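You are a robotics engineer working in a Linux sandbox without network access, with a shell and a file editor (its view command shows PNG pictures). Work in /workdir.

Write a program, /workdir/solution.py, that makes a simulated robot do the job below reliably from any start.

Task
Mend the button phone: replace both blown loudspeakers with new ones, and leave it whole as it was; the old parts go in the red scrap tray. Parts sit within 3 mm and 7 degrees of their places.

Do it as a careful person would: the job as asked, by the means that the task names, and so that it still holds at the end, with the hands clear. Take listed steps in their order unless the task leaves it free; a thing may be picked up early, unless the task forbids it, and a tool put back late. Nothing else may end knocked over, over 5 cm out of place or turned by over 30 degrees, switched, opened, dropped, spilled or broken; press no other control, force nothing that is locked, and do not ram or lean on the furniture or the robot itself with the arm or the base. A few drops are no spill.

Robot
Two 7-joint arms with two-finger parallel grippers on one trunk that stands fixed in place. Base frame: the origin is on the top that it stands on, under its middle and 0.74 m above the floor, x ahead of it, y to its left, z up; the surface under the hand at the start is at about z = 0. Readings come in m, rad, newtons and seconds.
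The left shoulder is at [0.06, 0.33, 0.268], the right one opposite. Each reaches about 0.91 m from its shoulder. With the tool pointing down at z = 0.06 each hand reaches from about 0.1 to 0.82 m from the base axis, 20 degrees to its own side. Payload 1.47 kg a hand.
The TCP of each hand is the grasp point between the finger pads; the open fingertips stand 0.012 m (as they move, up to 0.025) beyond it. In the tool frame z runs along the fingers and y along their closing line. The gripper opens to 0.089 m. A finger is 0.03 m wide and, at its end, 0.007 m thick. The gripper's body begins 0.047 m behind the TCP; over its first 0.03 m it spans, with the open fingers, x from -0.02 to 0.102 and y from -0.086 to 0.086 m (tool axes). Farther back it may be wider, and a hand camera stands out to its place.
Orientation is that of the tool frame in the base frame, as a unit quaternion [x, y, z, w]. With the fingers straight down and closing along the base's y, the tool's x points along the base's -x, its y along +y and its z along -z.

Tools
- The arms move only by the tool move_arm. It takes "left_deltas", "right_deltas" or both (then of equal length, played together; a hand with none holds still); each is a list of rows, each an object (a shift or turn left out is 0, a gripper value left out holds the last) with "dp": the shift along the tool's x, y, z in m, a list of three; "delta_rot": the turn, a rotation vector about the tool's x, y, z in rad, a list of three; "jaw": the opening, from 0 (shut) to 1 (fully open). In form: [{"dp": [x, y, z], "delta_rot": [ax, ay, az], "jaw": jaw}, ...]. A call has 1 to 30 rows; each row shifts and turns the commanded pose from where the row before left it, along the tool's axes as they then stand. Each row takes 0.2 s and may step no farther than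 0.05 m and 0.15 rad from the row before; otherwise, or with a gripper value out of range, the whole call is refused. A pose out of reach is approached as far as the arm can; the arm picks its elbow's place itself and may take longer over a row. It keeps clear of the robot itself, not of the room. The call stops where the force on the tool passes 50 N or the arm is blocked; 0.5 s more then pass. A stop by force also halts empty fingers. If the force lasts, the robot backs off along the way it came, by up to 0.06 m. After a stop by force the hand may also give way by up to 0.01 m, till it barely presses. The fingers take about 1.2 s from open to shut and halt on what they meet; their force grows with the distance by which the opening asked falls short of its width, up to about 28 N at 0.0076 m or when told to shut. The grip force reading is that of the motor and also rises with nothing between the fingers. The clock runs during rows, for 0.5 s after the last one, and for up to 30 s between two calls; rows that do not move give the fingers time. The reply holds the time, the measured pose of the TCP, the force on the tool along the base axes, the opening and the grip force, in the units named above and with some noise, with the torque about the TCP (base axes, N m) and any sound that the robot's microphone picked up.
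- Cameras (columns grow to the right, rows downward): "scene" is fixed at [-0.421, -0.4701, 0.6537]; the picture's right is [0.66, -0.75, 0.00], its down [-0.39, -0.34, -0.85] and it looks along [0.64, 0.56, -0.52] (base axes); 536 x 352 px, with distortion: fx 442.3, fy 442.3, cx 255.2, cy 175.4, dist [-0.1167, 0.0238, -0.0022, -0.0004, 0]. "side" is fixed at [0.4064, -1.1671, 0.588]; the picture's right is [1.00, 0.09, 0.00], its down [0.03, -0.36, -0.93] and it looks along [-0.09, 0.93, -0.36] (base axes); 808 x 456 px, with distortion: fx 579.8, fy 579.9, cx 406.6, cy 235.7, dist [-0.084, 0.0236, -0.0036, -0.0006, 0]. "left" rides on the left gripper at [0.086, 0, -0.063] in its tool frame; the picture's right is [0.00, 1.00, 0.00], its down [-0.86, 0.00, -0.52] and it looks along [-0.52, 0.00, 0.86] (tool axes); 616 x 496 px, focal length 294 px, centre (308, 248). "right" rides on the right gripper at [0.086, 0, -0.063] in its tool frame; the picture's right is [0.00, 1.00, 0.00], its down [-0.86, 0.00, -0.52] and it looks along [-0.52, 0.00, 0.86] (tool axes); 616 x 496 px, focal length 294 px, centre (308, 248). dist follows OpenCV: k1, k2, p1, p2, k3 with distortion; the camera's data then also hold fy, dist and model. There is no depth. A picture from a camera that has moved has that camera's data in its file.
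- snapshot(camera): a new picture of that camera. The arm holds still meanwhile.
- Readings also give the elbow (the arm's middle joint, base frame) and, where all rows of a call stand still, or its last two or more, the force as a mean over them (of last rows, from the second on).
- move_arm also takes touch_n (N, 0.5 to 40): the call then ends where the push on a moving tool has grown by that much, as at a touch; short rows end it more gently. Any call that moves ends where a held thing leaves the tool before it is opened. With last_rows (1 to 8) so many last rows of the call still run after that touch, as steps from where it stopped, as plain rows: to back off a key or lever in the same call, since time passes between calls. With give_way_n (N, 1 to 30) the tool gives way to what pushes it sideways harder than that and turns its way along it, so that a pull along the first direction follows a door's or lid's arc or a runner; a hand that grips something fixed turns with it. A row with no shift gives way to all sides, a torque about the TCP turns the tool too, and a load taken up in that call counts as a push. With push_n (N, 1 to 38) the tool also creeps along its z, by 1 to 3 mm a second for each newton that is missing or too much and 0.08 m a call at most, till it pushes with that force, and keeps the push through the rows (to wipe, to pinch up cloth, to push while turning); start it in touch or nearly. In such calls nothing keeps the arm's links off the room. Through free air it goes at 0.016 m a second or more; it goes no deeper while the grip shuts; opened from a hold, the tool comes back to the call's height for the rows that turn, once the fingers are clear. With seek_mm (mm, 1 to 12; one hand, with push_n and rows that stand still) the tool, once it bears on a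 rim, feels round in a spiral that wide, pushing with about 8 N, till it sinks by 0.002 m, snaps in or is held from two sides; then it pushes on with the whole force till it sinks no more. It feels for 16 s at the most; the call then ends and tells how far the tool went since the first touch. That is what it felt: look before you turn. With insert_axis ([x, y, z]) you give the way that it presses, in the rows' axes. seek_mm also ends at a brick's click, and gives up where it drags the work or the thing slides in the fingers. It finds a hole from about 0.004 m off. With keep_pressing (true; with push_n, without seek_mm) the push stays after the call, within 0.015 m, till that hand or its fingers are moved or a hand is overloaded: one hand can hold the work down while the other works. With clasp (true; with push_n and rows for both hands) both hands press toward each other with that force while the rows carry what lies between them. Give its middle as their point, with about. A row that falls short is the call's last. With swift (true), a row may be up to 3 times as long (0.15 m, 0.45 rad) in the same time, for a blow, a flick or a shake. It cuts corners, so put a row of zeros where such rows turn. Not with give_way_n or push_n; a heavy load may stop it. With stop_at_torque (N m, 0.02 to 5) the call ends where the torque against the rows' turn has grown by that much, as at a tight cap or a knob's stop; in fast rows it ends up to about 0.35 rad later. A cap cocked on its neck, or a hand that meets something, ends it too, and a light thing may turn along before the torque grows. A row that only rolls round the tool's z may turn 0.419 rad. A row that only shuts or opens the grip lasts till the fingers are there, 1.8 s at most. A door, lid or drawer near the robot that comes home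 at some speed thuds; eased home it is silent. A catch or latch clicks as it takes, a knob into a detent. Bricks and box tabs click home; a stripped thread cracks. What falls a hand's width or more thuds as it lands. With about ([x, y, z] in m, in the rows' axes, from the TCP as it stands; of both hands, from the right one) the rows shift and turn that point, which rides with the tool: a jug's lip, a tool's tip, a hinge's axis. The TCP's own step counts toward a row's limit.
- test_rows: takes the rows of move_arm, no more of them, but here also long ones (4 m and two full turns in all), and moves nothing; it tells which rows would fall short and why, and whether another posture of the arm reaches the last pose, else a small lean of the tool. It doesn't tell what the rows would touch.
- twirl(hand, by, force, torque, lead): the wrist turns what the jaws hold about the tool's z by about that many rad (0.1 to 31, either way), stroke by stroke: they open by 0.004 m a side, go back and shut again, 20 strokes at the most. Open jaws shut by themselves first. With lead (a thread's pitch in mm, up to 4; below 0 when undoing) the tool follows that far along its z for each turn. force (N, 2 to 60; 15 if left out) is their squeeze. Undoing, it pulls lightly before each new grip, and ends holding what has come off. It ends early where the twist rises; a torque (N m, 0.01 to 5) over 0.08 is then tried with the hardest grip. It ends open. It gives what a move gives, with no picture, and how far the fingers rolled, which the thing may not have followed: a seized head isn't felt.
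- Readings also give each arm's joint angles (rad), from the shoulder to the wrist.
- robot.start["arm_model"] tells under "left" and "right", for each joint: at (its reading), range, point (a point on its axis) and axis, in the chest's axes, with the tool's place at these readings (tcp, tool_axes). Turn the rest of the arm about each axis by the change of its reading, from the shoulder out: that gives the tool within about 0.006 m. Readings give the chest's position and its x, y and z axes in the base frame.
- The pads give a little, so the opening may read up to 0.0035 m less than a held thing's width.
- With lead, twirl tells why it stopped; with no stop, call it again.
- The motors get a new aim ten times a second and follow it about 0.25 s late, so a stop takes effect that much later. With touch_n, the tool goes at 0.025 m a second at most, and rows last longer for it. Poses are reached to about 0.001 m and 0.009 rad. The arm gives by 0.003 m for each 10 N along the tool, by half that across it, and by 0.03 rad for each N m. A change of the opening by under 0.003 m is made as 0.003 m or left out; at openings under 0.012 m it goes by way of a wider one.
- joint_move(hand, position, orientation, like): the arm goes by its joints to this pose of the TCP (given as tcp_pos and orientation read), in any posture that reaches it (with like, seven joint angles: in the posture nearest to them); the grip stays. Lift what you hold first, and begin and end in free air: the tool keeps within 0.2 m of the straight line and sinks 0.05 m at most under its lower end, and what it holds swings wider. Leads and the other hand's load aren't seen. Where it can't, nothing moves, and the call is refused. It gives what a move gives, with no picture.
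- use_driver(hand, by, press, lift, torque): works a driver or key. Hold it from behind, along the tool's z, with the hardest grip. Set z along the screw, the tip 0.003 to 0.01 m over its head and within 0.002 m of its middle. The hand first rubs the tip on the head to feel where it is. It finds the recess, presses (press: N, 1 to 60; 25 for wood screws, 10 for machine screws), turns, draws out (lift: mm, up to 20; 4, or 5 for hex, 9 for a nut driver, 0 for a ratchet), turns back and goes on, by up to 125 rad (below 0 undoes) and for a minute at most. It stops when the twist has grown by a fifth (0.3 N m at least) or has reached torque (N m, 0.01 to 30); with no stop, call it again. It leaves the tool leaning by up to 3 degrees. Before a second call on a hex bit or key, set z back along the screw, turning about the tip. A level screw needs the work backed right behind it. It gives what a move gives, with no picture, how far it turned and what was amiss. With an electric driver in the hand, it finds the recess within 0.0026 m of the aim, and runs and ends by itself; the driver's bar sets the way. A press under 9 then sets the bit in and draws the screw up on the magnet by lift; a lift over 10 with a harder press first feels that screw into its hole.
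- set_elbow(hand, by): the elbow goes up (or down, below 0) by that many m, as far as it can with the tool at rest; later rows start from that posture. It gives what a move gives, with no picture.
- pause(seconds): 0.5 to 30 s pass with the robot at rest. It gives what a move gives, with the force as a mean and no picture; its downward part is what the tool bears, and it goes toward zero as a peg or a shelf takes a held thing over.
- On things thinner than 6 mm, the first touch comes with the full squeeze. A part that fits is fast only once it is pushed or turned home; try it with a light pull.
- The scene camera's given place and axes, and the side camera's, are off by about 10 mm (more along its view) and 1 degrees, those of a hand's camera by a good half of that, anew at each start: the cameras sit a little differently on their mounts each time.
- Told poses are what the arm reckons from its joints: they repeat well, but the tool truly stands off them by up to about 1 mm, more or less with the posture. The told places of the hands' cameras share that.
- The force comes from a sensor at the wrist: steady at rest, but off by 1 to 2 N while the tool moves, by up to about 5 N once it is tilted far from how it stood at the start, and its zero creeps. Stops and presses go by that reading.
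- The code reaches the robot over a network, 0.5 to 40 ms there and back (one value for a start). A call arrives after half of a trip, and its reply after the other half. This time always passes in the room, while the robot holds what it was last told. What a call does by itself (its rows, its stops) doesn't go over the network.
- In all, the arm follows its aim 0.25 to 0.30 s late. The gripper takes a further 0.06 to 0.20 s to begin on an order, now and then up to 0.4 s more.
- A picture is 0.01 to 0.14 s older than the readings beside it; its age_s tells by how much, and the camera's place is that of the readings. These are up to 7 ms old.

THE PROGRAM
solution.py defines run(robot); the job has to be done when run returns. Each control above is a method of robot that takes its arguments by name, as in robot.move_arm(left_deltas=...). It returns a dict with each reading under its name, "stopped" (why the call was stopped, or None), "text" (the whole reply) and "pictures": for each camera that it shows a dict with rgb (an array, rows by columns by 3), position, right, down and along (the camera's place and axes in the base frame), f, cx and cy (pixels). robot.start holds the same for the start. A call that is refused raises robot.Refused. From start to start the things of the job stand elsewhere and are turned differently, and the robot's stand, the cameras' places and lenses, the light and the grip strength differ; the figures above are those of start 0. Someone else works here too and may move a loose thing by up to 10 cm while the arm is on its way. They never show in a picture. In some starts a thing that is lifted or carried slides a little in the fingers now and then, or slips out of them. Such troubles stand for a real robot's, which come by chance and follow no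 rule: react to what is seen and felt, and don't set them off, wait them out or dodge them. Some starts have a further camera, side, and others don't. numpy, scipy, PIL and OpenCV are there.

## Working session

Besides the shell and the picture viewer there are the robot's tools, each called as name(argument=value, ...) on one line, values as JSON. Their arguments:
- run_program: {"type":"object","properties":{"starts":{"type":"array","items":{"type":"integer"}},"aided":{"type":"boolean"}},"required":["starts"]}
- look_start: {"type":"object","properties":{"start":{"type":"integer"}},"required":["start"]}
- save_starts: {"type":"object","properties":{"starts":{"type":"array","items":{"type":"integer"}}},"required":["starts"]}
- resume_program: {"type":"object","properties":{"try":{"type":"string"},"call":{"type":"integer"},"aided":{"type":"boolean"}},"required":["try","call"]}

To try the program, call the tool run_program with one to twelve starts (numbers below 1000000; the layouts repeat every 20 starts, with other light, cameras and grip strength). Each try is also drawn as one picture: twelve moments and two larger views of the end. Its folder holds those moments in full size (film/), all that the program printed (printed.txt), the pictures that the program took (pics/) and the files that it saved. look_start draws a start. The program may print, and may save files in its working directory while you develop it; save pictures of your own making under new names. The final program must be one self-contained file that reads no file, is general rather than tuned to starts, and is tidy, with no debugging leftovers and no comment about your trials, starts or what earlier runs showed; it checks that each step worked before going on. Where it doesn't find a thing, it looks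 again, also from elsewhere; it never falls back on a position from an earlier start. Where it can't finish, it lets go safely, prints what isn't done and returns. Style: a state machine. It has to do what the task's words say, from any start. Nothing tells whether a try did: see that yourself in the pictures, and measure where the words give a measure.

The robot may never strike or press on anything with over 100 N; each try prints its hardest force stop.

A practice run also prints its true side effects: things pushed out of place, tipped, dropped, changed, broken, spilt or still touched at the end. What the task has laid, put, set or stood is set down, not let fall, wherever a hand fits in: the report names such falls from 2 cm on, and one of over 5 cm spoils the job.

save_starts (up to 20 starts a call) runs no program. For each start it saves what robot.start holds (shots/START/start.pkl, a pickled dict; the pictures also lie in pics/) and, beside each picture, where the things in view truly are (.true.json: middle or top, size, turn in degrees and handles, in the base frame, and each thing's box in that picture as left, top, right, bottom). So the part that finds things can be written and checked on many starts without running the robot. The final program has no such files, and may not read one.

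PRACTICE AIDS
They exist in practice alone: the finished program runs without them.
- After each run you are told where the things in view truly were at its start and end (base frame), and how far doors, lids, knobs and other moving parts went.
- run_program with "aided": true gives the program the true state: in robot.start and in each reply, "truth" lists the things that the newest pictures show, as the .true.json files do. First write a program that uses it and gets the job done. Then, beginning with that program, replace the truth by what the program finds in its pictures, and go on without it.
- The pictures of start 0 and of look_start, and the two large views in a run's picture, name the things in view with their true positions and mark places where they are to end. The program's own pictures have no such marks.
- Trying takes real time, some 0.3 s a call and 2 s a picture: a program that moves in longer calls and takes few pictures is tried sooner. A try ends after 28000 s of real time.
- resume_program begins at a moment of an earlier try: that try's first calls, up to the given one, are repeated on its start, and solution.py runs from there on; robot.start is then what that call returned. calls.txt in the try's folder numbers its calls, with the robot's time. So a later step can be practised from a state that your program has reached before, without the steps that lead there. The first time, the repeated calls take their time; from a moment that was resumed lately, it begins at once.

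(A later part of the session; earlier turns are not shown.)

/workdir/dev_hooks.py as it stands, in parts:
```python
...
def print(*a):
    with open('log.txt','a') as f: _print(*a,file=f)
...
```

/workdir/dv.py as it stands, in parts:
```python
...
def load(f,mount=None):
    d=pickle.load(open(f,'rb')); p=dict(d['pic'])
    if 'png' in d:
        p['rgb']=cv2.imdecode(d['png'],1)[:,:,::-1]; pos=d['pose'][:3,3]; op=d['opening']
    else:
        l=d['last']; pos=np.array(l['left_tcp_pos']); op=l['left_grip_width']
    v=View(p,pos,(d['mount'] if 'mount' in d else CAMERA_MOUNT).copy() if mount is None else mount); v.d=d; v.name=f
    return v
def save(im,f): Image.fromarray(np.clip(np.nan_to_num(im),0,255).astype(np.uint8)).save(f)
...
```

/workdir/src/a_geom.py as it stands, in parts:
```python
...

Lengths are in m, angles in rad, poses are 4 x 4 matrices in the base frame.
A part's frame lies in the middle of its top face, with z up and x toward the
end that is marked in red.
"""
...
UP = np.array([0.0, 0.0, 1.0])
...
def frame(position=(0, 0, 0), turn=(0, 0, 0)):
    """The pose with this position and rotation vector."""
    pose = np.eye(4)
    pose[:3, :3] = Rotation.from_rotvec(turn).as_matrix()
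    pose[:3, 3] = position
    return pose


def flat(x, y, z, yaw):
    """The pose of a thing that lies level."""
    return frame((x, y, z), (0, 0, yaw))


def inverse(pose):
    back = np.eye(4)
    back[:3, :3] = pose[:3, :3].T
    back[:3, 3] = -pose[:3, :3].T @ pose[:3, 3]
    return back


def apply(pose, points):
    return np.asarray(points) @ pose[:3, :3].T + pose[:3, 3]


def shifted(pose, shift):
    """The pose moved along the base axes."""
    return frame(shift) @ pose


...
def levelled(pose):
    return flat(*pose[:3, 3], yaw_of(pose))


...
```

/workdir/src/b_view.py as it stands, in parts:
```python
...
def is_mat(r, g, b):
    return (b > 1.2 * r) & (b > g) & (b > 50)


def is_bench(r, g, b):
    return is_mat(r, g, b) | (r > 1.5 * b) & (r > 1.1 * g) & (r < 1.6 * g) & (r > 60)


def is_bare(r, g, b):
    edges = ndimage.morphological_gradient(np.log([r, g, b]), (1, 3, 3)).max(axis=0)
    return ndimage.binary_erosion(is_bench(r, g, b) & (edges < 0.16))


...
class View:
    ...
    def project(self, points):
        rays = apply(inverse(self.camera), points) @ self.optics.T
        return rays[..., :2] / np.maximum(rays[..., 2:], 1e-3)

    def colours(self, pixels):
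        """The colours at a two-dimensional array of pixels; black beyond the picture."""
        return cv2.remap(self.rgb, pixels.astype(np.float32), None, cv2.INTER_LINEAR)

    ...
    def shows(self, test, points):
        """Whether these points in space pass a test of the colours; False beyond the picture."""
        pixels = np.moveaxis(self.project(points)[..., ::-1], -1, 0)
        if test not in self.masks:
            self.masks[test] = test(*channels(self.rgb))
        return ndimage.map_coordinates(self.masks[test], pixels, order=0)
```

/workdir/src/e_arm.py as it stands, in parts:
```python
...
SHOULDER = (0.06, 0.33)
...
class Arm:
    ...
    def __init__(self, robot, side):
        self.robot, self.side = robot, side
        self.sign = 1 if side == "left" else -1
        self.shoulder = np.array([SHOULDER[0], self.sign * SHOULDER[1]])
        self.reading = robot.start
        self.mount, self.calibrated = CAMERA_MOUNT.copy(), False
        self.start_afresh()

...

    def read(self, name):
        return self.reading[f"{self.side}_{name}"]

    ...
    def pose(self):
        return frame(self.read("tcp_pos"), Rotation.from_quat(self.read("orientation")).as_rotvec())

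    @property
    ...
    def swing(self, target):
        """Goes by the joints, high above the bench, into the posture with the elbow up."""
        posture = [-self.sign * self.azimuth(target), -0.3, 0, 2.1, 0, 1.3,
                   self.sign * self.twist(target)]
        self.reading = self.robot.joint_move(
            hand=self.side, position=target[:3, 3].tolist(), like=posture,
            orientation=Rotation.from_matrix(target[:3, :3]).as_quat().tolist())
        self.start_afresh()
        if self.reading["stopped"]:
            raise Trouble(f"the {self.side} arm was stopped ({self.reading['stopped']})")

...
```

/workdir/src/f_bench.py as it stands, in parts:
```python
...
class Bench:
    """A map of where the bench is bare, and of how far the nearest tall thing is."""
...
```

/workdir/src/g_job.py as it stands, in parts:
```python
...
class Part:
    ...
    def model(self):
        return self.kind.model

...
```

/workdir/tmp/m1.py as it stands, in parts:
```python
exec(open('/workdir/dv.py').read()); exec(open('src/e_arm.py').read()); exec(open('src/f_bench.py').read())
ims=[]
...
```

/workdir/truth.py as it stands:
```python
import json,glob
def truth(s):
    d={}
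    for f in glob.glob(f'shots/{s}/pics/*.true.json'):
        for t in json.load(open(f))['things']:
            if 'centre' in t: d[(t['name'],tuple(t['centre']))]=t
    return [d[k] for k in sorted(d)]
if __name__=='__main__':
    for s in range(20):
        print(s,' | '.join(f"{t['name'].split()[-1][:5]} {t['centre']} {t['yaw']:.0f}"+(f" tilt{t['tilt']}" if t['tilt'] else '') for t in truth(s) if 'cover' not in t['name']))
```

```bash
cd /workdir; python truth.py; python - <<'E'
import pickle,json,glob
for s in (0,3,16,13,18):
    d=pickle.load(open(f'shots/{s}/start.pkl','rb'))
    print(s,[k for k in d.keys()],d['chest position'],d['chest axes'],d['left_tcp_pos'])
    print(d['text'][:600] if 'text' in d else '')
    f=glob.glob(f'shots/{s}/pics/*scene*.true.json')[0]
    print(json.load(open(f)))
E
```

```text
0 body [0.275, 0.16, 0.024] -90 | leafl [0.638, 0.102, 0.133] -96 | louds [0.077, -0.058, 0.005] 178 | louds [0.397, 0.078, 0.005] 174 | tray [0.275, -0.225, 0.013] -90 | board [0.275, -0.06, 0.004] -90
1 body [0.275, 0.16, 0.024] -90 | leafl [0.525, 0.102, 0.133] -94 | louds [0.327, -0.031, 0.013] 176 | louds [0.368, 0.085, 0.005] 137 | tray [0.275, -0.225, 0.013] -90 | board [0.273, -0.059, 0.004] -105
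2 body [0.275, 0.16, 0.024] -90 | leafl [0.507, 0.29, 0.133] -86 | louds [0.177, 0.205, 0.005] -161 | louds [0.337, 0.189, 0.005] -98 | tray [0.275, -0.225, 0.013] -90 | board [0.275, -0.06, 0.004] -90
3 body [0.223, -0.117, 0.024] -45 | leafl [0.413, -0.024, 0.133] -42 | louds [0.119, -0.209, 0.005] 42 | louds [0.332, -0.394, 0.005] -124 | tray [0.495, -0.389, 0.013] -45 | board [0.378, -0.272, 0.004] -45
4 body [0.275, 0.16, 0.024] -90 | leafl [0.547, 0.257, 0.133] -88 | louds [0.207, -0.018, 0.013] -41 | louds [0.44, -0.016, 0.005] -156 | tray [0.275, -0.225, 0.013] -90 | board [0.2, -0.068, 0.004] -82
5 body [0.275, 0.16, 0.024] -90 | leafl [0.644, 0.233, 0.133] -91 | louds [0.294, -0.106, 0.013] -173 | louds [0.403, 0.01, 0.011] -7 tilt46 | tray [0.275, -0.225, 0.013] -90 | board [0.348, -0.052, 0.004] -105
6 body [0.275, 0.16, 0.024] -90 | leafl [0.563, 0.054, 0.133] -97 | louds [0.226, 0.001, 0.009] 69 tilt30 | louds [0.39, 0.193, 0.005] -27 | tray [0.275, -0.225, 0.013] -90 | board [0.161, -0.053, 0.004] -117
7 body [0.275, 0.16, 0.024] -90 | leafl [0.616, 0.135, 0.133] -100 | louds [0.102, 0.138, 0.005] -169 | louds [0.192, 0.139, 0.005] -70 | tray [0.275, -0.225, 0.013] -90 | board [0.275, -0.06, 0.004] -90
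8 body [0.275, 0.16, 0.024] -90 | leafl [0.597, 0.113, 0.133] -88 | louds [0.117, -0.017, 0.01] 176 tilt35 | louds [0.175, 0.051, 0.013] -42 | tray [0.275, -0.225, 0.013] -90 | board [0.185, -0.014, 0.004] -53
9 body [0.275, 0.16, 0.024] -90 | leafl [0.548, 0.24, 0.133] -73 | louds [0.153, 0.15, 0.005] -142 | louds [0.187, -0.095, 0.013] -140 | tray [0.275, -0.225, 0.013] -90 | board [0.175, -0.025, 0.004] -99
10 body [0.275, 0.16, 0.024] -90 | leafl [0.511, 0.062, 0.133] -97 | louds [0.151, 0.094, 0.005] 78 | louds [0.186, 0.137, 0.005] -75 | tray [0.275, -0.225, 0.013] -90 | board [0.275, -0.06, 0.004] -90
11 body [0.275, 0.16, 0.024] -90 | leafl [0.605, 0.138, 0.133] -107 | louds [0.323, -0.024, 0.013] -29 | louds [0.356, 0.199, 0.005] 13 | tray [0.275, -0.225, 0.013] -90 | board [0.287, -0.063, 0.004] -90
12 body [0.275, 0.16, 0.024] -90 | leafl [0.516, 0.041, 0.133] -98 | louds [0.154, 0.052, 0.005] 47 | louds [0.361, 0.014, 0.005] 125 | tray [0.275, -0.225, 0.013] -90 | board [0.275, -0.06, 0.004] -90
13 body [0.225, 0.11, 0.024] -90 | leafl [0.501, 0.225, 0.133] -79 | louds [0.308, 0.01, 0.005] 41 | louds [0.391, -0.107, 0.005] 121 | tray [0.225, -0.275, 0.013] -90 | board [0.225, -0.11, 0.004] -90
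14 body [0.275, 0.16, 0.024] -90 | leafl [0.629, 0.181, 0.133] -90 | louds [0.16, -0.091, 0.005] -159 | louds [0.423, -0.035, 0.009] -114 tilt27 | tray [0.275, -0.225, 0.013] -90 | board [0.345, -0.017, 0.004] -61
15 body [0.275, 0.16, 0.024] -90 | leafl [0.588, 0.273, 0.133] -89 | louds [0.13, -0.007, 0.013] -97 | louds [0.205, -0.085, 0.013] -148 | tray [0.275, -0.225, 0.013] -90 | board [0.172, -0.045, 0.004] -101
16 body [0.175, 0.16, 0.024] -90 | leafl [0.426, 0.297, 0.133] -89 | louds [0.333, 0.015, 0.01] -157 tilt33 | louds [0.353, -0.153, 0.005] 105 | tray [0.175, -0.225, 0.013] -90 | board [0.286, -0.017, 0.004] -60
17 body [0.275, 0.16, 0.024] -90 | leafl [0.517, 0.091, 0.133] -98 | louds [0.131, 0.066, 0.005] -13 | louds [0.349, 0.124, 0.005] -175 | tray [0.275, -0.225, 0.013] -90 | board [0.275, -0.06, 0.004] -90
18 body [0.225, 0.16, 0.024] -90 | leafl [0.547, 0.143, 0.133] -104 | louds [0.047, 0.096, 0.005] 79 | louds [0.212, -0.064, 0.013] -59 | tray [0.225, -0.225, 0.013] -90 | board [0.247, -0.045, 0.004] -78
19 body [0.275, 0.16, 0.024] -90 | leafl [0.51, 0.07, 0.133] -89 | louds [0.138, -0.026, 0.005] -32 | louds [0.372, 0.121, 0.005] 83 | tray [0.275, -0.225, 0.013] -90 | board [0.275, -0.06, 0.004] -90
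0 ['stopped', 'text', 't', 'left_tcp_pos', 'left_orientation', 'left_contact_force', 'left_wrist_torque', 'left_grip_width', 'left_grip_force', 'left_joint angles', 'left_elbow', 'right_tcp_pos', 'right_orientation', 'right_contact_force', 'right_wrist_torque', 'right_grip_width', 'right_grip_force', 'right_joint angles', 'right_elbow', 'chest position', 'chest axes', 'pictures', 'arm_model'] [0.0, 0.0001, 0.2681] [[1.0, 0.0, 0.0], [0.0, 1.0, 0.0], [0.0, 0.0, 1.0]] [0.3912, 0.2468, 0.2757]
t: 0.0
left_tcp_pos: [0.3912, 0.2468, 0.2757]
left_orientation: [0.0, 1.0, -0.001, 0.0]
left_contact_force: [0.0, 0.0, 0.0]
left_wrist_torque: [0.0, 0.0, 0.0]
left_grip_width: 0.0888
left_grip_force: 0.1
left_joint angles: [1.286, -0.73, -0.794, 2.316, -0.501, 1.407, -2.414]
left_elbow: [0.0489, 0.5019, 0.5111]
right_tcp_pos: [0.3893, -0.0434, 0.2992]
right_orientation: [0.0, 1.0, 0.0, 0.0]
right_contact_force: [0.0, 0.0, 0.0]
right_wrist_torque: [0.0, 0.0, 0.0]
right_grip_width: 0.0888
right_grip_force: 0.1
right_joint angles: [0.648, -0.145, 0.063, 1.993, 0.01, 1.292, -2.433]
right_elbow: [0
{'time_s': 0.0, 'things': [{'name': 'new loudspeaker', 'centre': [0.077, -0.058, 0.005], 'size': [0.022, 0.022, 0.01], 'yaw': 178.0, 'tilt': 0, 'foot_top_z': [0.0, 0.01], 'box': [256, 270, 267, 281]}, {'name': 'new loudspeaker', 'centre': [0.397, 0.078, 0.005], 'size': [0.022, 0.022, 0.01], 'yaw': 174.0, 'tilt': 0, 'foot_top_z': [0.0, 0.01], 'box': [296, 183, 304, 191]}, {'name': 'button phone body', 'centre': [0.275, 0.16, 0.024], 'size': [0.142, 0.058, 0.015], 'yaw': -90.0, 'tilt': 0, 'foot_top_z': [0.016, 0.031], 'box': [219, 182, 274, 205]}, {'name': 'green back cover', 'centre': [0.275, 0.16, 0.038], 'size': [0.142, 0.058, 0.015], 'yaw': -90.0, 'tilt': 0, 'foot_top_z': [0.031, 0.046], 'box':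 [219, 168, 275, 201]}, {'name': 'red scrap tray', 'top': [0.275, -0.225, 0.004], 'size': [0.12, 0.09], 'yaw': -90.0}, {'name': 'spares board', 'centre': [0.275, -0.06, 0.004], 'size': [0.14, 0.1, 0.008], 'yaw': -90.0, 'tilt': 0, 'foot_top_z': [0.0, 0.008], 'box': [280, 208, 322, 252]}, {'name': 'button phone leaflet', 'centre': [0.638, 0.102, 0.133], 'size': [0.42, 0.193, 0.265], 'yaw': -96.0, 'tilt': 0, 'foot_top_z': [0.0, 0.265], 'box': [269, 49, 410, 168]}, {'name': 'red scrap tray', 'centre': [0.275, -0.225, 0.013], 'size': [0.13, 0.1, 0.025], 'yaw': -90.0, 'tilt': 0, 'foot_top_z': [0.0, 0.025]}]}
3 ['stopped', 'text', 't', 'left_tcp_pos', 'left_orientation', 'left_contact_force', 'left_wrist_torque', 'left_grip_width', 'left_grip_force', 'left_joint angles', 'left_elbow', 'right_tcp_pos', 'right_orientation', 'right_contact_force', 'right_wrist_torque', 'right_grip_width', 'right_grip_force', 'right_joint angles', 'right_elbow', 'chest position', 'chest axes', 'pictures', 'arm_model'] [0.0001, 0.0001, 0.2679] [[1.0, -0.0002, 0.0], [0.0002, 1.0, 0.0], [0.0, 0.0, 1.0]] [0.3896, -0.0402, 0.2704]
t: 0.0
left_tcp_pos: [0.3896, -0.0402, 0.2704]
left_orientation: [0.0, 1.0, 0.0, 0.0]
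left_contact_force: [0.0, 0.0, 0.0]
left_wrist_torque: [0.0, 0.0, 0.0]
left_grip_width: 0.0887
left_grip_force: 0.0
left_joint angles: [0.712, 0.063, 0.136, 1.845, -0.009, 1.234, -2.292]
left_elbow: [0.109, 0.2791, 0.557]
right_tcp_pos: [0.4107, -0.4943, 0.3419]
right_orientation: [0.0, 1.0, 0.0, 0.0]
right_contact_force: [0.0, 0.0, 0.0]
right_wrist_torque: [0.0, 0.0, 0.0]
right_grip_width: 0.0887
right_grip_force: 0.1
right_joint angles: [-1.075, -0.367, 0.522, 2.025, 0.182, 1.44, 2.534]
right_elbow: [0.0531
{'time_s': 0.0, 'things': [{'name': 'new loudspeaker', 'centre': [0.119, -0.209, 0.005], 'size': [0.022, 0.022, 0.01], 'yaw': 42.0, 'tilt': 0, 'foot_top_z': [0.0, 0.01], 'box': [221, 196, 230, 204]}, {'name': 'new loudspeaker', 'centre': [0.332, -0.394, 0.005], 'size': [0.022, 0.022, 0.01], 'yaw': -124.0, 'tilt': 0, 'foot_top_z': [0.0, 0.01], 'box': [303, 258, 315, 270]}, {'name': 'button phone body', 'centre': [0.223, -0.117, 0.024], 'size': [0.142, 0.058, 0.015], 'yaw': -45.0, 'tilt': 0, 'foot_top_z': [0.016, 0.031], 'box': [250, 168, 301, 195]}, {'name': 'green back cover', 'centre': [0.223, -0.117, 0.038], 'size': [0.142, 0.058, 0.015], 'yaw': -45.0, 'tilt': 0, 'foot_top_z': [0.031, 0.046], 'box': [250, 157, 301, 192]}, {'name': 'red scrap tray', 'top': [0.495, -0.389, 0.004], 'size': [0.12, 0.09], 'yaw': -45.0}, {'name': 'button phone leaflet', 'centre': [0.413, -0.024, 0.133], 'size': [0.42, 0.193, 0.265], 'yaw': -42.0, 'tilt': 0, 'foot_top_z': [0.0, 0.265], 'box': [271, 61, 454, 227]}, {'name': 'spares board', 'centre': [0.378, -0.272, 0.004], 'size': [0.14, 0.1, 0.008], 'yaw': -45.0, 'tilt': 0, 'foot_top_z': [0.0, 0.008], 'box': [296, 205, 373, 258]}, {'name': 'red scrap tray', 'centre': [0.495, -0.389, 0.013], 'size': [0.13, 0.1, 0.025], 'yaw': -45.0, 'tilt':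 0, 'foot_top_z': [0.0, 0.025], 'box': [351, 238, 437, 305]}]}
16 ['stopped', 'text', 't', 'left_tcp_pos', 'left_orientation', 'left_contact_force', 'left_wrist_torque', 'left_grip_width', 'left_grip_force', 'left_joint angles', 'left_elbow', 'right_tcp_pos', 'right_orientation', 'right_contact_force', 'right_wrist_torque', 'right_grip_width', 'right_grip_force', 'right_joint angles', 'right_elbow', 'chest position', 'chest axes', 'pictures', 'arm_model'] [0.0001, 0.0001, 0.268] [[1.0, 0.0, 0.0], [0.0, 1.0, 0.0], [0.0, 0.0, 1.0]] [0.3593, 0.3727, 0.315]
t: 0.0
left_tcp_pos: [0.3593, 0.3727, 0.315]
left_orientation: [-0.001, 1.0, 0.0, 0.0]
left_contact_force: [0.0, 0.0, 0.0]
left_wrist_torque: [0.0, 0.0, 0.0]
left_grip_width: 0.0888
left_grip_force: 0.2
left_joint angles: [-0.913, -0.742, 0.536, 2.316, 0.353, 1.497, 2.616]
left_elbow: [-0.02, 0.183, 0.5152]
right_tcp_pos: [0.4621, -0.0184, 0.2806]
right_orientation: [0.0, 1.0, -0.001, 0.0]
right_contact_force: [0.0, 0.0, 0.0]
right_wrist_torque: [0.0, 0.0, 0.0]
right_grip_width: 0.0888
right_grip_force: 0.0
right_joint angles: [0.466, 0.106, 0.206, 1.765, -0.024, 1.274, -2.464]
right_elbow: [0
{'time_s': 0.0, 'things': [{'name': 'new loudspeaker', 'centre': [0.333, 0.015, 0.01], 'size': [0.022, 0.022, 0.01], 'yaw': -157.0, 'tilt': 33, 'foot_top_z': [-0.001, 0.02], 'box': [307, 236, 319, 247]}, {'name': 'new loudspeaker', 'centre': [0.353, -0.153, 0.005], 'size': [0.022, 0.022, 0.01], 'yaw': 105.0, 'tilt': 0, 'foot_top_z': [0.0, 0.01], 'box': [276, 298, 289, 311]}, {'name': 'button phone body', 'centre': [0.175, 0.16, 0.024], 'size': [0.142, 0.058, 0.015], 'yaw': -90.0, 'tilt': 0, 'foot_top_z': [0.016, 0.031], 'box': [254, 167, 303, 198]}, {'name': 'green back cover', 'centre': [0.175, 0.16, 0.038], 'size': [0.142, 0.058,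 0.015], 'yaw': -90.0, 'tilt': 0, 'foot_top_z': [0.031, 0.046], 'box': [254, 155, 303, 195]}, {'name': 'red scrap tray', 'top': [0.175, -0.225, 0.004], 'size': [0.12, 0.09], 'yaw': -90.0}, {'name': 'button phone leaflet', 'centre': [0.426, 0.297, 0.133], 'size': [0.42, 0.193, 0.265], 'yaw': -89.0, 'tilt': 0, 'foot_top_z': [0.0, 0.265], 'box': [327, 63, 459, 259]}, {'name': 'spares board', 'centre': [0.286, -0.017, 0.004], 'size': [0.14, 0.1, 0.008], 'yaw': -60.0, 'tilt': 0, 'foot_top_z': [0.0, 0.008], 'box': [260, 220, 314, 272]}, {'name': 'red scrap tray', 'centre': [0.175, -0.225, 0.013], 'size': [0.13, 0.1, 0.025], 'yaw': -90.0, 'tilt': 0, 'foot_top_z': [0.0, 0.025], 'box': [129, 251, 218, 328]}]}
13 ['stopped', 'text', 't', 'left_tcp_pos', 'left_orientation', 'left_contact_force', 'left_wrist_torque', 'left_grip_width', 'left_grip_force', 'left_joint angles', 'left_elbow', 'right_tcp_pos', 'right_orientation', 'right_contact_force', 'right_wrist_torque', 'right_grip_width', 'right_grip_force', 'right_joint angles', 'right_elbow', 'chest position', 'chest axes', 'pictures', 'arm_model'] [0.0, 0.0001, 0.2683] [[1.0, 0.0, 0.0], [0.0, 1.0, 0.0], [0.0, 0.0, 1.0]] [0.3418, 0.1905, 0.3394]
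t: 0.0
left_tcp_pos: [0.3418, 0.1905, 0.3394]
left_orientation: [0.001, 1.0, 0.0, 0.0]
left_contact_force: [0.0, 0.0, 0.0]
left_wrist_torque: [0.0, 0.0, 0.0]
left_grip_width: 0.0889
left_grip_force: 0.0
left_joint angles: [0.913, -0.597, -0.325, 2.227, -0.182, 1.489, -2.487]
left_elbow: [-0.0021, 0.4378, 0.5381]
right_tcp_pos: [0.3672, -0.1361, 0.3077]
right_orientation: [0.0, 1.0, 0.0, 0.0]
right_contact_force: [0.0, 0.0, 0.0]
right_wrist_torque: [0.0, 0.0, 0.0]
right_grip_width: 0.0889
right_grip_force: 0.2
right_joint angles: [0.937, -0.417, -0.307, 2.196, -0.127, 1.346, -2.459]
right_elbow
{'time_s': 0.0, 'things': [{'name': 'new loudspeaker', 'centre': [0.391, -0.107, 0.005], 'size': [0.022, 0.022, 0.01], 'yaw': 121.0, 'tilt': 0, 'foot_top_z': [0.0, 0.01], 'box': [288, 163, 297, 171]}, {'name': 'new loudspeaker', 'centre': [0.308, 0.01, 0.005], 'size': [0.022, 0.022, 0.01], 'yaw': 41.0, 'tilt': 0, 'foot_top_z': [0.0, 0.01], 'box': [261, 201, 270, 210]}, {'name': 'button phone body', 'centre': [0.225, 0.11, 0.024], 'size': [0.142, 0.058, 0.015], 'yaw': -90.0, 'tilt': 0, 'foot_top_z': [0.016, 0.031], 'box': [208, 241, 278, 268]}, {'name': 'green back cover', 'centre': [0.225, 0.11, 0.038], 'size': [0.142, 0.058, 0.015], 'yaw': -90.0, 'tilt': 0, 'foot_top_z': [0.031, 0.046], 'box': [207, 217, 278, 265]}, {'name': 'red scrap tray', 'top': [0.225, -0.275, 0.004], 'size': [0.12, 0.09], 'yaw': -90.0}, {'name': 'button phone leaflet', 'centre': [0.501, 0.225, 0.133], 'size': [0.42, 0.193, 0.265], 'yaw': -79.0, 'tilt': 0, 'foot_top_z': [0.0, 0.265], 'box': [31, 52, 244, 253]}, {'name': 'spares board', 'centre': [0.225, -0.11, 0.004], 'size': [0.14, 0.1, 0.008], 'yaw': -90.0, 'tilt': 0, 'foot_top_z': [0.0, 0.008], 'box': [292, 187, 365, 241]}, {'name': 'red scrap tray', 'centre':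 [0.225, -0.275, 0.013], 'size': [0.13, 0.1, 0.025], 'yaw': -90.0, 'tilt': 0, 'foot_top_z': [0.0, 0.025], 'box': [353, 162, 419, 212]}]}
18 ['stopped', 'text', 't', 'left_tcp_pos', 'left_orientation', 'left_contact_force', 'left_wrist_torque', 'left_grip_width', 'left_grip_force', 'left_joint angles', 'left_elbow', 'right_tcp_pos', 'right_orientation', 'right_contact_force', 'right_wrist_torque', 'right_grip_width', 'right_grip_force', 'right_joint angles', 'right_elbow', 'chest position', 'chest axes', 'pictures', 'arm_model'] [-0.0001, -0.0, 0.2681] [[1.0, 0.0, 0.0], [0.0, 1.0, 0.0], [0.0, 0.0, 1.0]] [0.5108, 0.4105, 0.2617]
t: 0.0
left_tcp_pos: [0.5108, 0.4105, 0.2617]
left_orientation: [0.001, 1.0, -0.001, 0.001]
left_contact_force: [0.0, 0.0, 0.0]
left_wrist_torque: [0.0, 0.0, 0.0]
left_grip_width: 0.0887
left_grip_force: 0.0
left_joint angles: [1.147, 1.056, -1.92, 1.927, 0.969, 1.679, 2.234]
left_elbow: [0.206, 0.126, 0.428]
right_tcp_pos: [0.4608, -0.0451, 0.2608]
right_orientation: [0.0, 1.0, 0.0, 0.0]
right_contact_force: [0.0, 0.0, 0.0]
right_wrist_torque: [0.0, 0.0, 0.0]
right_grip_width: 0.0887
right_grip_force: 0.1
right_joint angles: [0.511, 0.054, 0.108, 1.883, -0.005, 1.204, -2.519]
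right_elbow: [0.
{'time_s': 0.0, 'things': [{'name': 'new loudspeaker', 'centre': [0.212, -0.064, 0.013], 'size': [0.022, 0.022, 0.01], 'yaw': -59.0, 'tilt': 0, 'foot_top_z': [0.008, 0.018], 'box': [232, 136, 239, 142]}, {'name': 'new loudspeaker', 'centre': [0.047, 0.096, 0.005], 'size': [0.022, 0.022, 0.01], 'yaw': 79.0, 'tilt': 0, 'foot_top_z': [0.0, 0.01], 'box': [298, 159, 306, 166]}, {'name': 'button phone body', 'centre': [0.225, 0.16, 0.024], 'size': [0.142, 0.058, 0.015], 'yaw': -90.0, 'tilt': 0, 'foot_top_z': [0.016, 0.031], 'box': [238, 175, 273, 213]}, {'name': 'green back cover', 'centre': [0.225, 0.16, 0.038], 'size': [0.142, 0.058, 0.015], 'yaw': -90.0, 'tilt': 0, 'foot_top_z': [0.031, 0.046], 'box': [238, 166, 273, 211]}, {'name': 'red scrap tray', 'top': [0.225, -0.225, 0.004], 'size': [0.12, 0.09], 'yaw': -90.0}, {'name': 'button phone leaflet', 'centre': [0.547, 0.143, 0.133], 'size': [0.42, 0.193, 0.265], 'yaw': -104.0, 'tilt': 0, 'foot_top_z': [0.0, 0.265], 'box': [90, 102, 181, 295]}, {'name': 'spares board', 'centre': [0.247, -0.045, 0.004], 'size': [0.14, 0.1, 0.008], 'yaw': -78.0, 'tilt': 0, 'foot_top_z': [0.0, 0.008], 'box': [214, 128, 252, 169]}, {'name': 'red scrap tray', 'centre': [0.225, -0.225, 0.013], 'size': [0.13, 0.1, 0.025], 'yaw': -90.0, 'tilt': 0, 'foot_top_z': [0.0, 0.025], 'box': [218, 92, 236, 122]}]}
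```

```bash
cd /workdir; cut -c1-220 runs/018_start16/log.txt | head -70; for s in 2 3 5 8 19; do grep -h calibrate runs/018_start$s/log.txt | cut -c1-150; done; grep -h calibrate runs/017*/log.txt runs/015*/log.txt | cut -c1-150
```

```text
0s survey  
      look v001 
      look v002 
      look v003 
      look v004 
19s plan  
      look v005 
      look v006 
      look v007 
      no reach left [178.5 191.4 115.2] -90 0.45
      look v008 
      look v009 
    calibrate (array([175.1, 160.3,  51.8,   0. ,   0. , -89.9]), array([ 3. , -0.9, -3.3, -0.1, -0. , -0.1]))
44s locate back cover left
      look v010 [([0.175, 0.16, 0.038], -90.0, 0)]
    recognise (array([175.2, 160.3,  52.1,  -0.1,   0.1, -89.8]), 'home', array([-0. ,  0.2,  0.3, -0.1,  0.1,  0. ]))
46s grip back cover left
       49.1 {'touch_n': 4}   [175.5 159.8  62.5] [-0.1, 0.1, 0.1] 0.0705
       52.3   ['heard: pop'] [174.5 160.5  78.4] [0.1, 0.3, -0.2] 0.0581
54s lay_aside back cover left
      look v011 [([0.164, -0.049, 0.051], -90.0, 0)]
    look_at_grip [  0.1   0.1 -12.1   0.1   0.2   0.1]
       59.6 {'touch_n': 4} row 12 (left hand): touch  [165.2 -48.5  33.7] [-0.2, -0.2, -0.1] 0.0581
trouble: the back cover found no ground to stand on
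60s recover back cover left
61s lay_aside back cover left
      look v012 [([0.239, 0.448, 0.052], -90.0, 0)]
    look_at_grip [  0.    0.  -12.1   0.    0.3   0.1]
       69.7 {'touch_n': 4} row 12 (left hand): touch  [239.7 447.7  33.6] [0.3, -0.6, 0.6] 0.0581
trouble: the back cover found no ground to stand on
70s recover back cover left
71s lay_aside back cover left
       76.4  row 15 (left hand): the held thing left the tool; the commanded pose is now the measured one  [155.4 499.2  78. ] [0.2, -0.5, -0.1] 0.0251
trouble: the left hand did not arrive (stopped in row 15 (left hand): the held thing left the tool; the commanded pose is now the measured one)
76s recover back cover left
77s locate back cover left
      look v013 [([0.166, 0.491, 0.008], 2.0, 0)]
    recognise (array([166.3, 490.9,  21.3,   0. ,   0.1,   2. ]), '', '')
80s grip back cover left
       84.7 {'touch_n': 4}   [166.1 491.3  31.1] [0.1, -0.2, 0.2] 0.0699
89s lay_aside back cover left
trouble: there is no room for the back cover
89s recover back cover left
93s lay_aside back cover left
trouble: there is no room for the back cover
93s recover back cover left
96s lay_aside back cover left
trouble: there is no room for the back cover
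96s recover back cover left
100s lay_aside back cover left
trouble: there is no room for the back cover
100s recover back cover left
103s lay_aside back cover left
trouble: there is no room for the back cover
103s give_up back cover left
NOT DONE: lay aside the back cover
NOT DONE: lay aside the battery
NOT DONE: lay aside the inner cover
NOT DONE: scrap the blown loudspeaker
NOT DONE: scrap the blown loudspeaker
NOT DONE: fit the new loudspeaker
NOT DONE: fit the new loudspeaker
NOT DONE: fit the inner cover
NOT DONE: fit the battery
NOT DONE: fit the back cover
       110.7 {'touch_n': 3.0} row 24 (left hand): touch  [165.9 490.9  31.7] [-0.1, -0.8, 0.8] 0.0581
114s withdraw back cover left
    calibrate (array([274.9, 160.1,  45.8,   0. ,   0. , -89.9]), array([-8.6,  3.6, -1.5,  0.1, -0.2, -0.3]))
    calibrate (array([ 222.7, -116.8,   45.7,    0. ,    0. ,  -45.2]), array([ 3.3, -1.7, -9.9, -0.6, -0.4, -0.4]))
    calibrate (array([275. , 160.4,  46.4,   0. ,   0. , -90. ]), array([ 5. , -1.5,  4.4, -0.4, -0.5,  0.2]))
    calibrate (array([275.2, 159.9,  44.8,   0. ,   0. , -90. ]), array([ 3. , -9.2, -5.3, -0.6, -0. , -0. ]))
    calibrate (array([274.9, 159.9,  45.5,   0. ,   0. , -90.1]), array([-2. ,  0.4, -1.1, -0.3,  0.2, -0.1]))
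    calibrate (array([275.2, 159.9,  45.5,   0. ,   0. , -90. ]), array([ 1.1,  1.6, -0.6, -0.1,  0.2, -0.6]))
    calibrate (array([ 222.6, -116.6,   45.4,    0. ,    0. ,  -45.2]), array([ 3.5, -1.6, -9.7, -0.5, -0.4, -0.4]))
    calibrate (array([275.1, 160.2,  45.8,   0. ,   0. , -89.6]), array([ 3.8, -1.2,  5.1, -0.2, -0.1, -0.2]))
    calibrate (array([275.1, 160.1,  45.5,   0. ,   0. , -90. ]), array([ 0.1, -2.4, -2.1, -0.3,  0.2,  0.2]))
    calibrate (array([275.4, 159.5,  45.1,   0. ,   0. , -89.9]), array([ 3.2, -1.5,  9.6,  0.4,  0.1,  0. ]))
```

```bash
cd /workdir; cat > tmp/m2.py <<'E'
exec(open('/workdir/dv.py').read())
for f in 'efg': exec(open(glob.glob(f'src/{f}_*.py')[0]).read())
rows=[]
for s in (2,16):
    run=f'runs/018_start{s}'
    V=[load(f) for f in sorted(glob.glob(run+'/v*.pkl'))[:4]]
    phone=load(run+'/v012.pkl').d['phone']
    b=Bench(V,phone)
    ims=[]
    for v in V[:4:2]+V[3:4]:
        ims.append(v.colours(v.project(b.points))[::-1,::-1])
    im=ims[0].copy()[::-1,::-1]; im[b.bare]=im[b.bare]*.5+128
    ims.append(im[::-1,::-1])
    rows.append(np.hstack(ims[:2])); rows.append(np.hstack(ims[2:]))
save(cv2.resize(np.vstack(rows),None,fx=1.6,fy=1.6),'tmp/a.png')
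E
python tmp/m2.py
```

```text
(no output)
```

View /workdir/tmp/a.png

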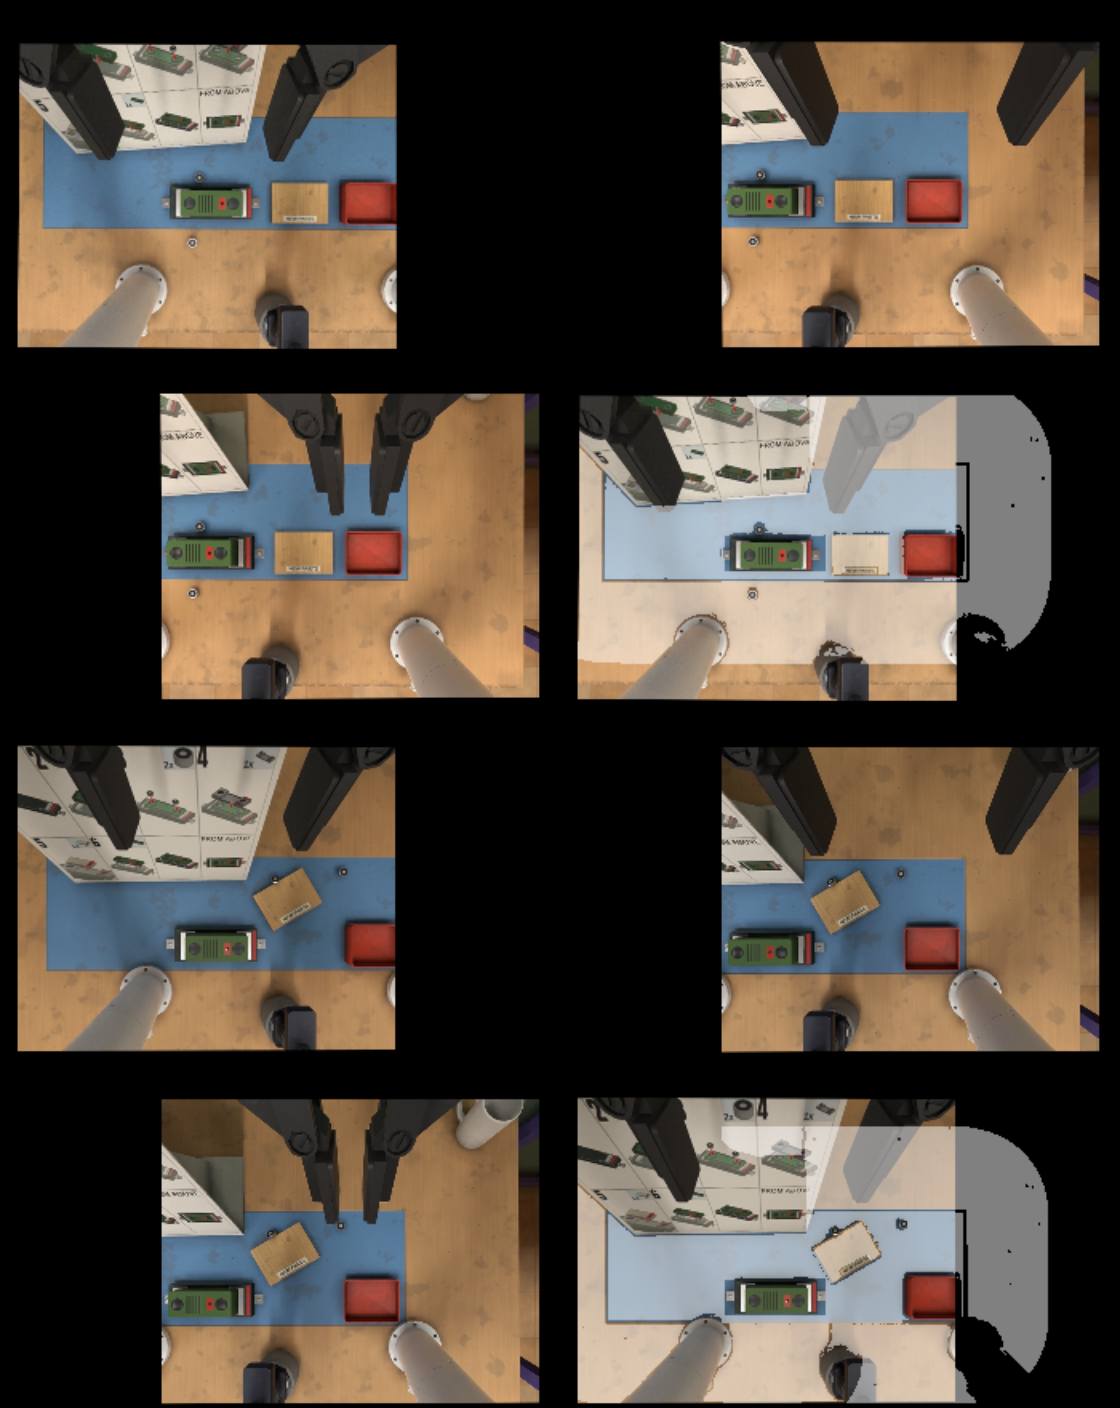

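```bash
cd /workdir; mkdir -p old; cp -r src old/src_018; python - <<'E'
import re
def sub(f,a,b,n=1):
    s=open(f).read(); assert s.count(a)>=1,(f,a); assert n==0 or s.count(a)==n,(f,a,s.count(a)); open(f,'w').write(s.replace(a,b))
f='src/a_geom.py'
sub(f,"""poses are 4 x 4 matrices in the base frame.
A part's frame lies in the middle of its top face, with z up and x toward the
end that is marked in red.""","""poses are 4 x 4 matrices in the base frame,
with heights counted from the bench.  A part's frame lies in the middle of its
top face, with z up and x toward the end that is marked in red.""")
f='src/b_view.py'
sub(f,'''def is_bench(r, g, b):
    return is_mat(r, g, b) | (r > 1.5 * b) & (r > 1.1 * g) & (r < 1.6 * g) & (r > 60)


def is_bare(r, g, b):
    edges = ndimage.morphological_gradient(np.log([r, g, b]), (1, 3, 3)).max(axis=0)
    return ndimage.binary_erosion(is_bench(r, g, b) & (edges < 0.16))
''','''def is_wood(r, g, b):
    return (r > 1.5 * b) & (r > 1.1 * g) & (r < 1.6 * g) & (r > 60)


def is_bench(r, g, b):
    return is_mat(r, g, b) | is_wood(r, g, b)


def is_edge(r, g, b):
    return ndimage.morphological_gradient(np.log([r, g, b]), (1, 3, 3)).max(axis=0) > 0.16


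def is_bare(r, g, b):
    return ndimage.binary_erosion(is_bench(r, g, b) & ~is_edge(r, g, b))


def is_seam(r, g, b):
    """An edge with the bench's colours on both sides, as the spares board has it."""
    things = ndimage.binary_opening(~is_bench(r, g, b), np.ones((5, 5)))
    return is_edge(r, g, b) & ~ndimage.binary_dilation(things, iterations=6)
''')
f='src/e_arm.py'
sub(f,"""        self.reading = robot.start
""","""        self.reading = robot.start
        self.level = 0.0        # the height of the bench, as the robot tells heights
""")
sub(f,"""        return frame(self.read("tcp_pos"), Rotation.from_quat(self.read("orientation")).as_rotvec())
""","""        turn = Rotation.from_quat(self.read("orientation")).as_rotvec()
        return frame(self.read("tcp_pos") - self.level * UP, turn)
""")
sub(f,"""    def read(self, name):""",'''    def raise_level(self, rise):
        self.level += rise
        self.aim = shifted(self.aim, -rise * UP)

    def read(self, name):''')
sub(f,"position=target[:3, 3].tolist(), like=posture,","position=(target[:3, 3] + self.level * UP).tolist(), like=posture,")
E
cat > src/f_bench.py <<'E'
# ---------------------------------------------------------------- the bench

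COLUMNS = (((0, 0), 0.05), (SHOULDER, 0.07), ((SHOULDER[0], -SHOULDER[1]), 0.07))   # of the robot
JIG = (0.25, 0.09)
APRON = 0.21    # wood farther than this from the mat might be the floor, which looks alike
HEM = 0.016     # the mat is flush with the wood, so that its edge is no obstacle


def rectangle(x_range, y_range, step):
    """Points that fill a level rectangle about the origin."""
    xs, ys = (np.linspace(low, high, int((high - low) / step) + 2)
              for low, high in (x_range, y_range))
    return np.array([(x, y, 0) for x in xs for y in ys])


HAND = np.vstack([rectangle((-0.03, 0.04), (-0.086, 0.086), 0.03),
                  rectangle((0.04, 0.11), (-0.05, 0.05), 0.03)])


class Bench:
    """A map of where the bench is bare, and of how far the nearest tall thing is."""
    CELL, CORNER, SHAPE = 0.004, np.array([-0.1, -0.7]), (220, 350)

    def __init__(self, views, phone):
        spots = np.dstack(np.indices(self.SHAPE)) * self.CELL + self.CORNER
        self.points = np.dstack([spots, np.zeros(self.SHAPE)])
        bare, mat, wood, seam, pale = (
            np.any([view.shows(test, self.points) for view in views], axis=0)
            for test in (is_bare, is_mat, is_wood, is_seam, is_pale))
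        jig = self.covered(phone, *JIG)
        off_mat = self.distance_to(self.hull(mat))
        bare &= ~seam & ~(wood & (off_mat < 0)) & (off_mat < APRON)
        self.bare = (bare | (abs(off_mat) < HEM)) & ~jig
        tall = ndimage.binary_opening(pale & ~mat & ~wood & ~jig, np.ones((9, 9)))
        tall = ndimage.binary_closing(tall, np.ones((15, 15)))
        for spot, radius in COLUMNS:
            tall |= np.linalg.norm(spots - spot, axis=2) < radius
        self.room = self.distance_to(tall)

    def hull(self, cells):
        """The convex hull of the largest patch of these cells."""
        patches = ndimage.label(cells)[0]
        largest = patches == np.bincount(patches[cells], minlength=1).argmax()
        corners = cv2.convexHull(np.argwhere(largest)[:, ::-1].astype(np.int32))
        return cv2.fillConvexPoly(np.zeros(self.SHAPE, np.uint8), corners, 1) > 0

    def distance_to(self, cells):
        """How far each cell is from these; below 0 within their outline."""
        outside, inside = map(ndimage.distance_transform_edt, (~cells, cells))
        return self.CELL * (outside - inside)

    def room_at(self, points):
        cells = (points[:, :2] - self.CORNER) / self.CELL
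        return ndimage.map_coordinates(self.room, cells.T, order=1, mode="nearest")

    def room_for_hand(self, pose):
        return self.room_at(apply(pose, HAND)).min()

    def covered(self, pose, length, width):
        """The cells under a rectangle."""
        local = abs(apply(inverse(levelled(pose)), self.points))
        return (local[..., 0] < length / 2) & (local[..., 1] < width / 2)

    def bare_places(self, model, handle, yaw, taken):
        """The points at which a part, and the fingers beside its handle, have bare bench."""
        middle = flat(*self.points[self.SHAPE[0] // 2, self.SHAPE[1] // 2], yaw)
        margin = 0.05 if model.round else 0.024
        footprint = self.covered(middle, model.length + margin, model.width + margin)
        footprint |= self.covered(middle @ frame((handle, 0, 0)), 0.05, model.width + 0.05)
        blocked = (~self.bare | taken).astype(np.float32)
        return self.points[cv2.filter2D(blocked, -1, footprint.astype(np.float32)) < 0.5]
E
cat > tmp/m3.py <<'E'
exec(open('/workdir/dv.py').read())
for f in 'ef': exec(open(glob.glob(f'src/{f}_*.py')[0]).read())
from truth import truth
ims=[]
for s in range(20):
    run=glob.glob(f'runs/01[34]_start{s}')[0]
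    V=[load(f) for f in sorted(glob.glob(run+'/v*.pkl'))]
    T=truth(s); P=lambda n:[flat(*t['centre'],np.radians(t['yaw'])) for t in T if n in t['name']]
    b=Bench(V,P('cover')[0])
    im=np.zeros((*b.SHAPE,3),np.float32)
    for v in V:
        c=v.colours(v.project(b.points)); m=(c.max(2)>50)&(im.max(2)<1)|v.shows(is_bare,b.points); im[m]=c[m]
    im[~b.bare]*=.5; im[b.bare]=im[b.bare]*.5+128; im[b.room<0]=im[b.room<0]*(1,.5,1)
    ims.append(im[::-1,::-1])
save(np.vstack([np.hstack(ims[i:i+4]) for i in range(0,20,4)]),'tmp/a.png')
E
python tmp/m3.py
```

```text
(no output)
```

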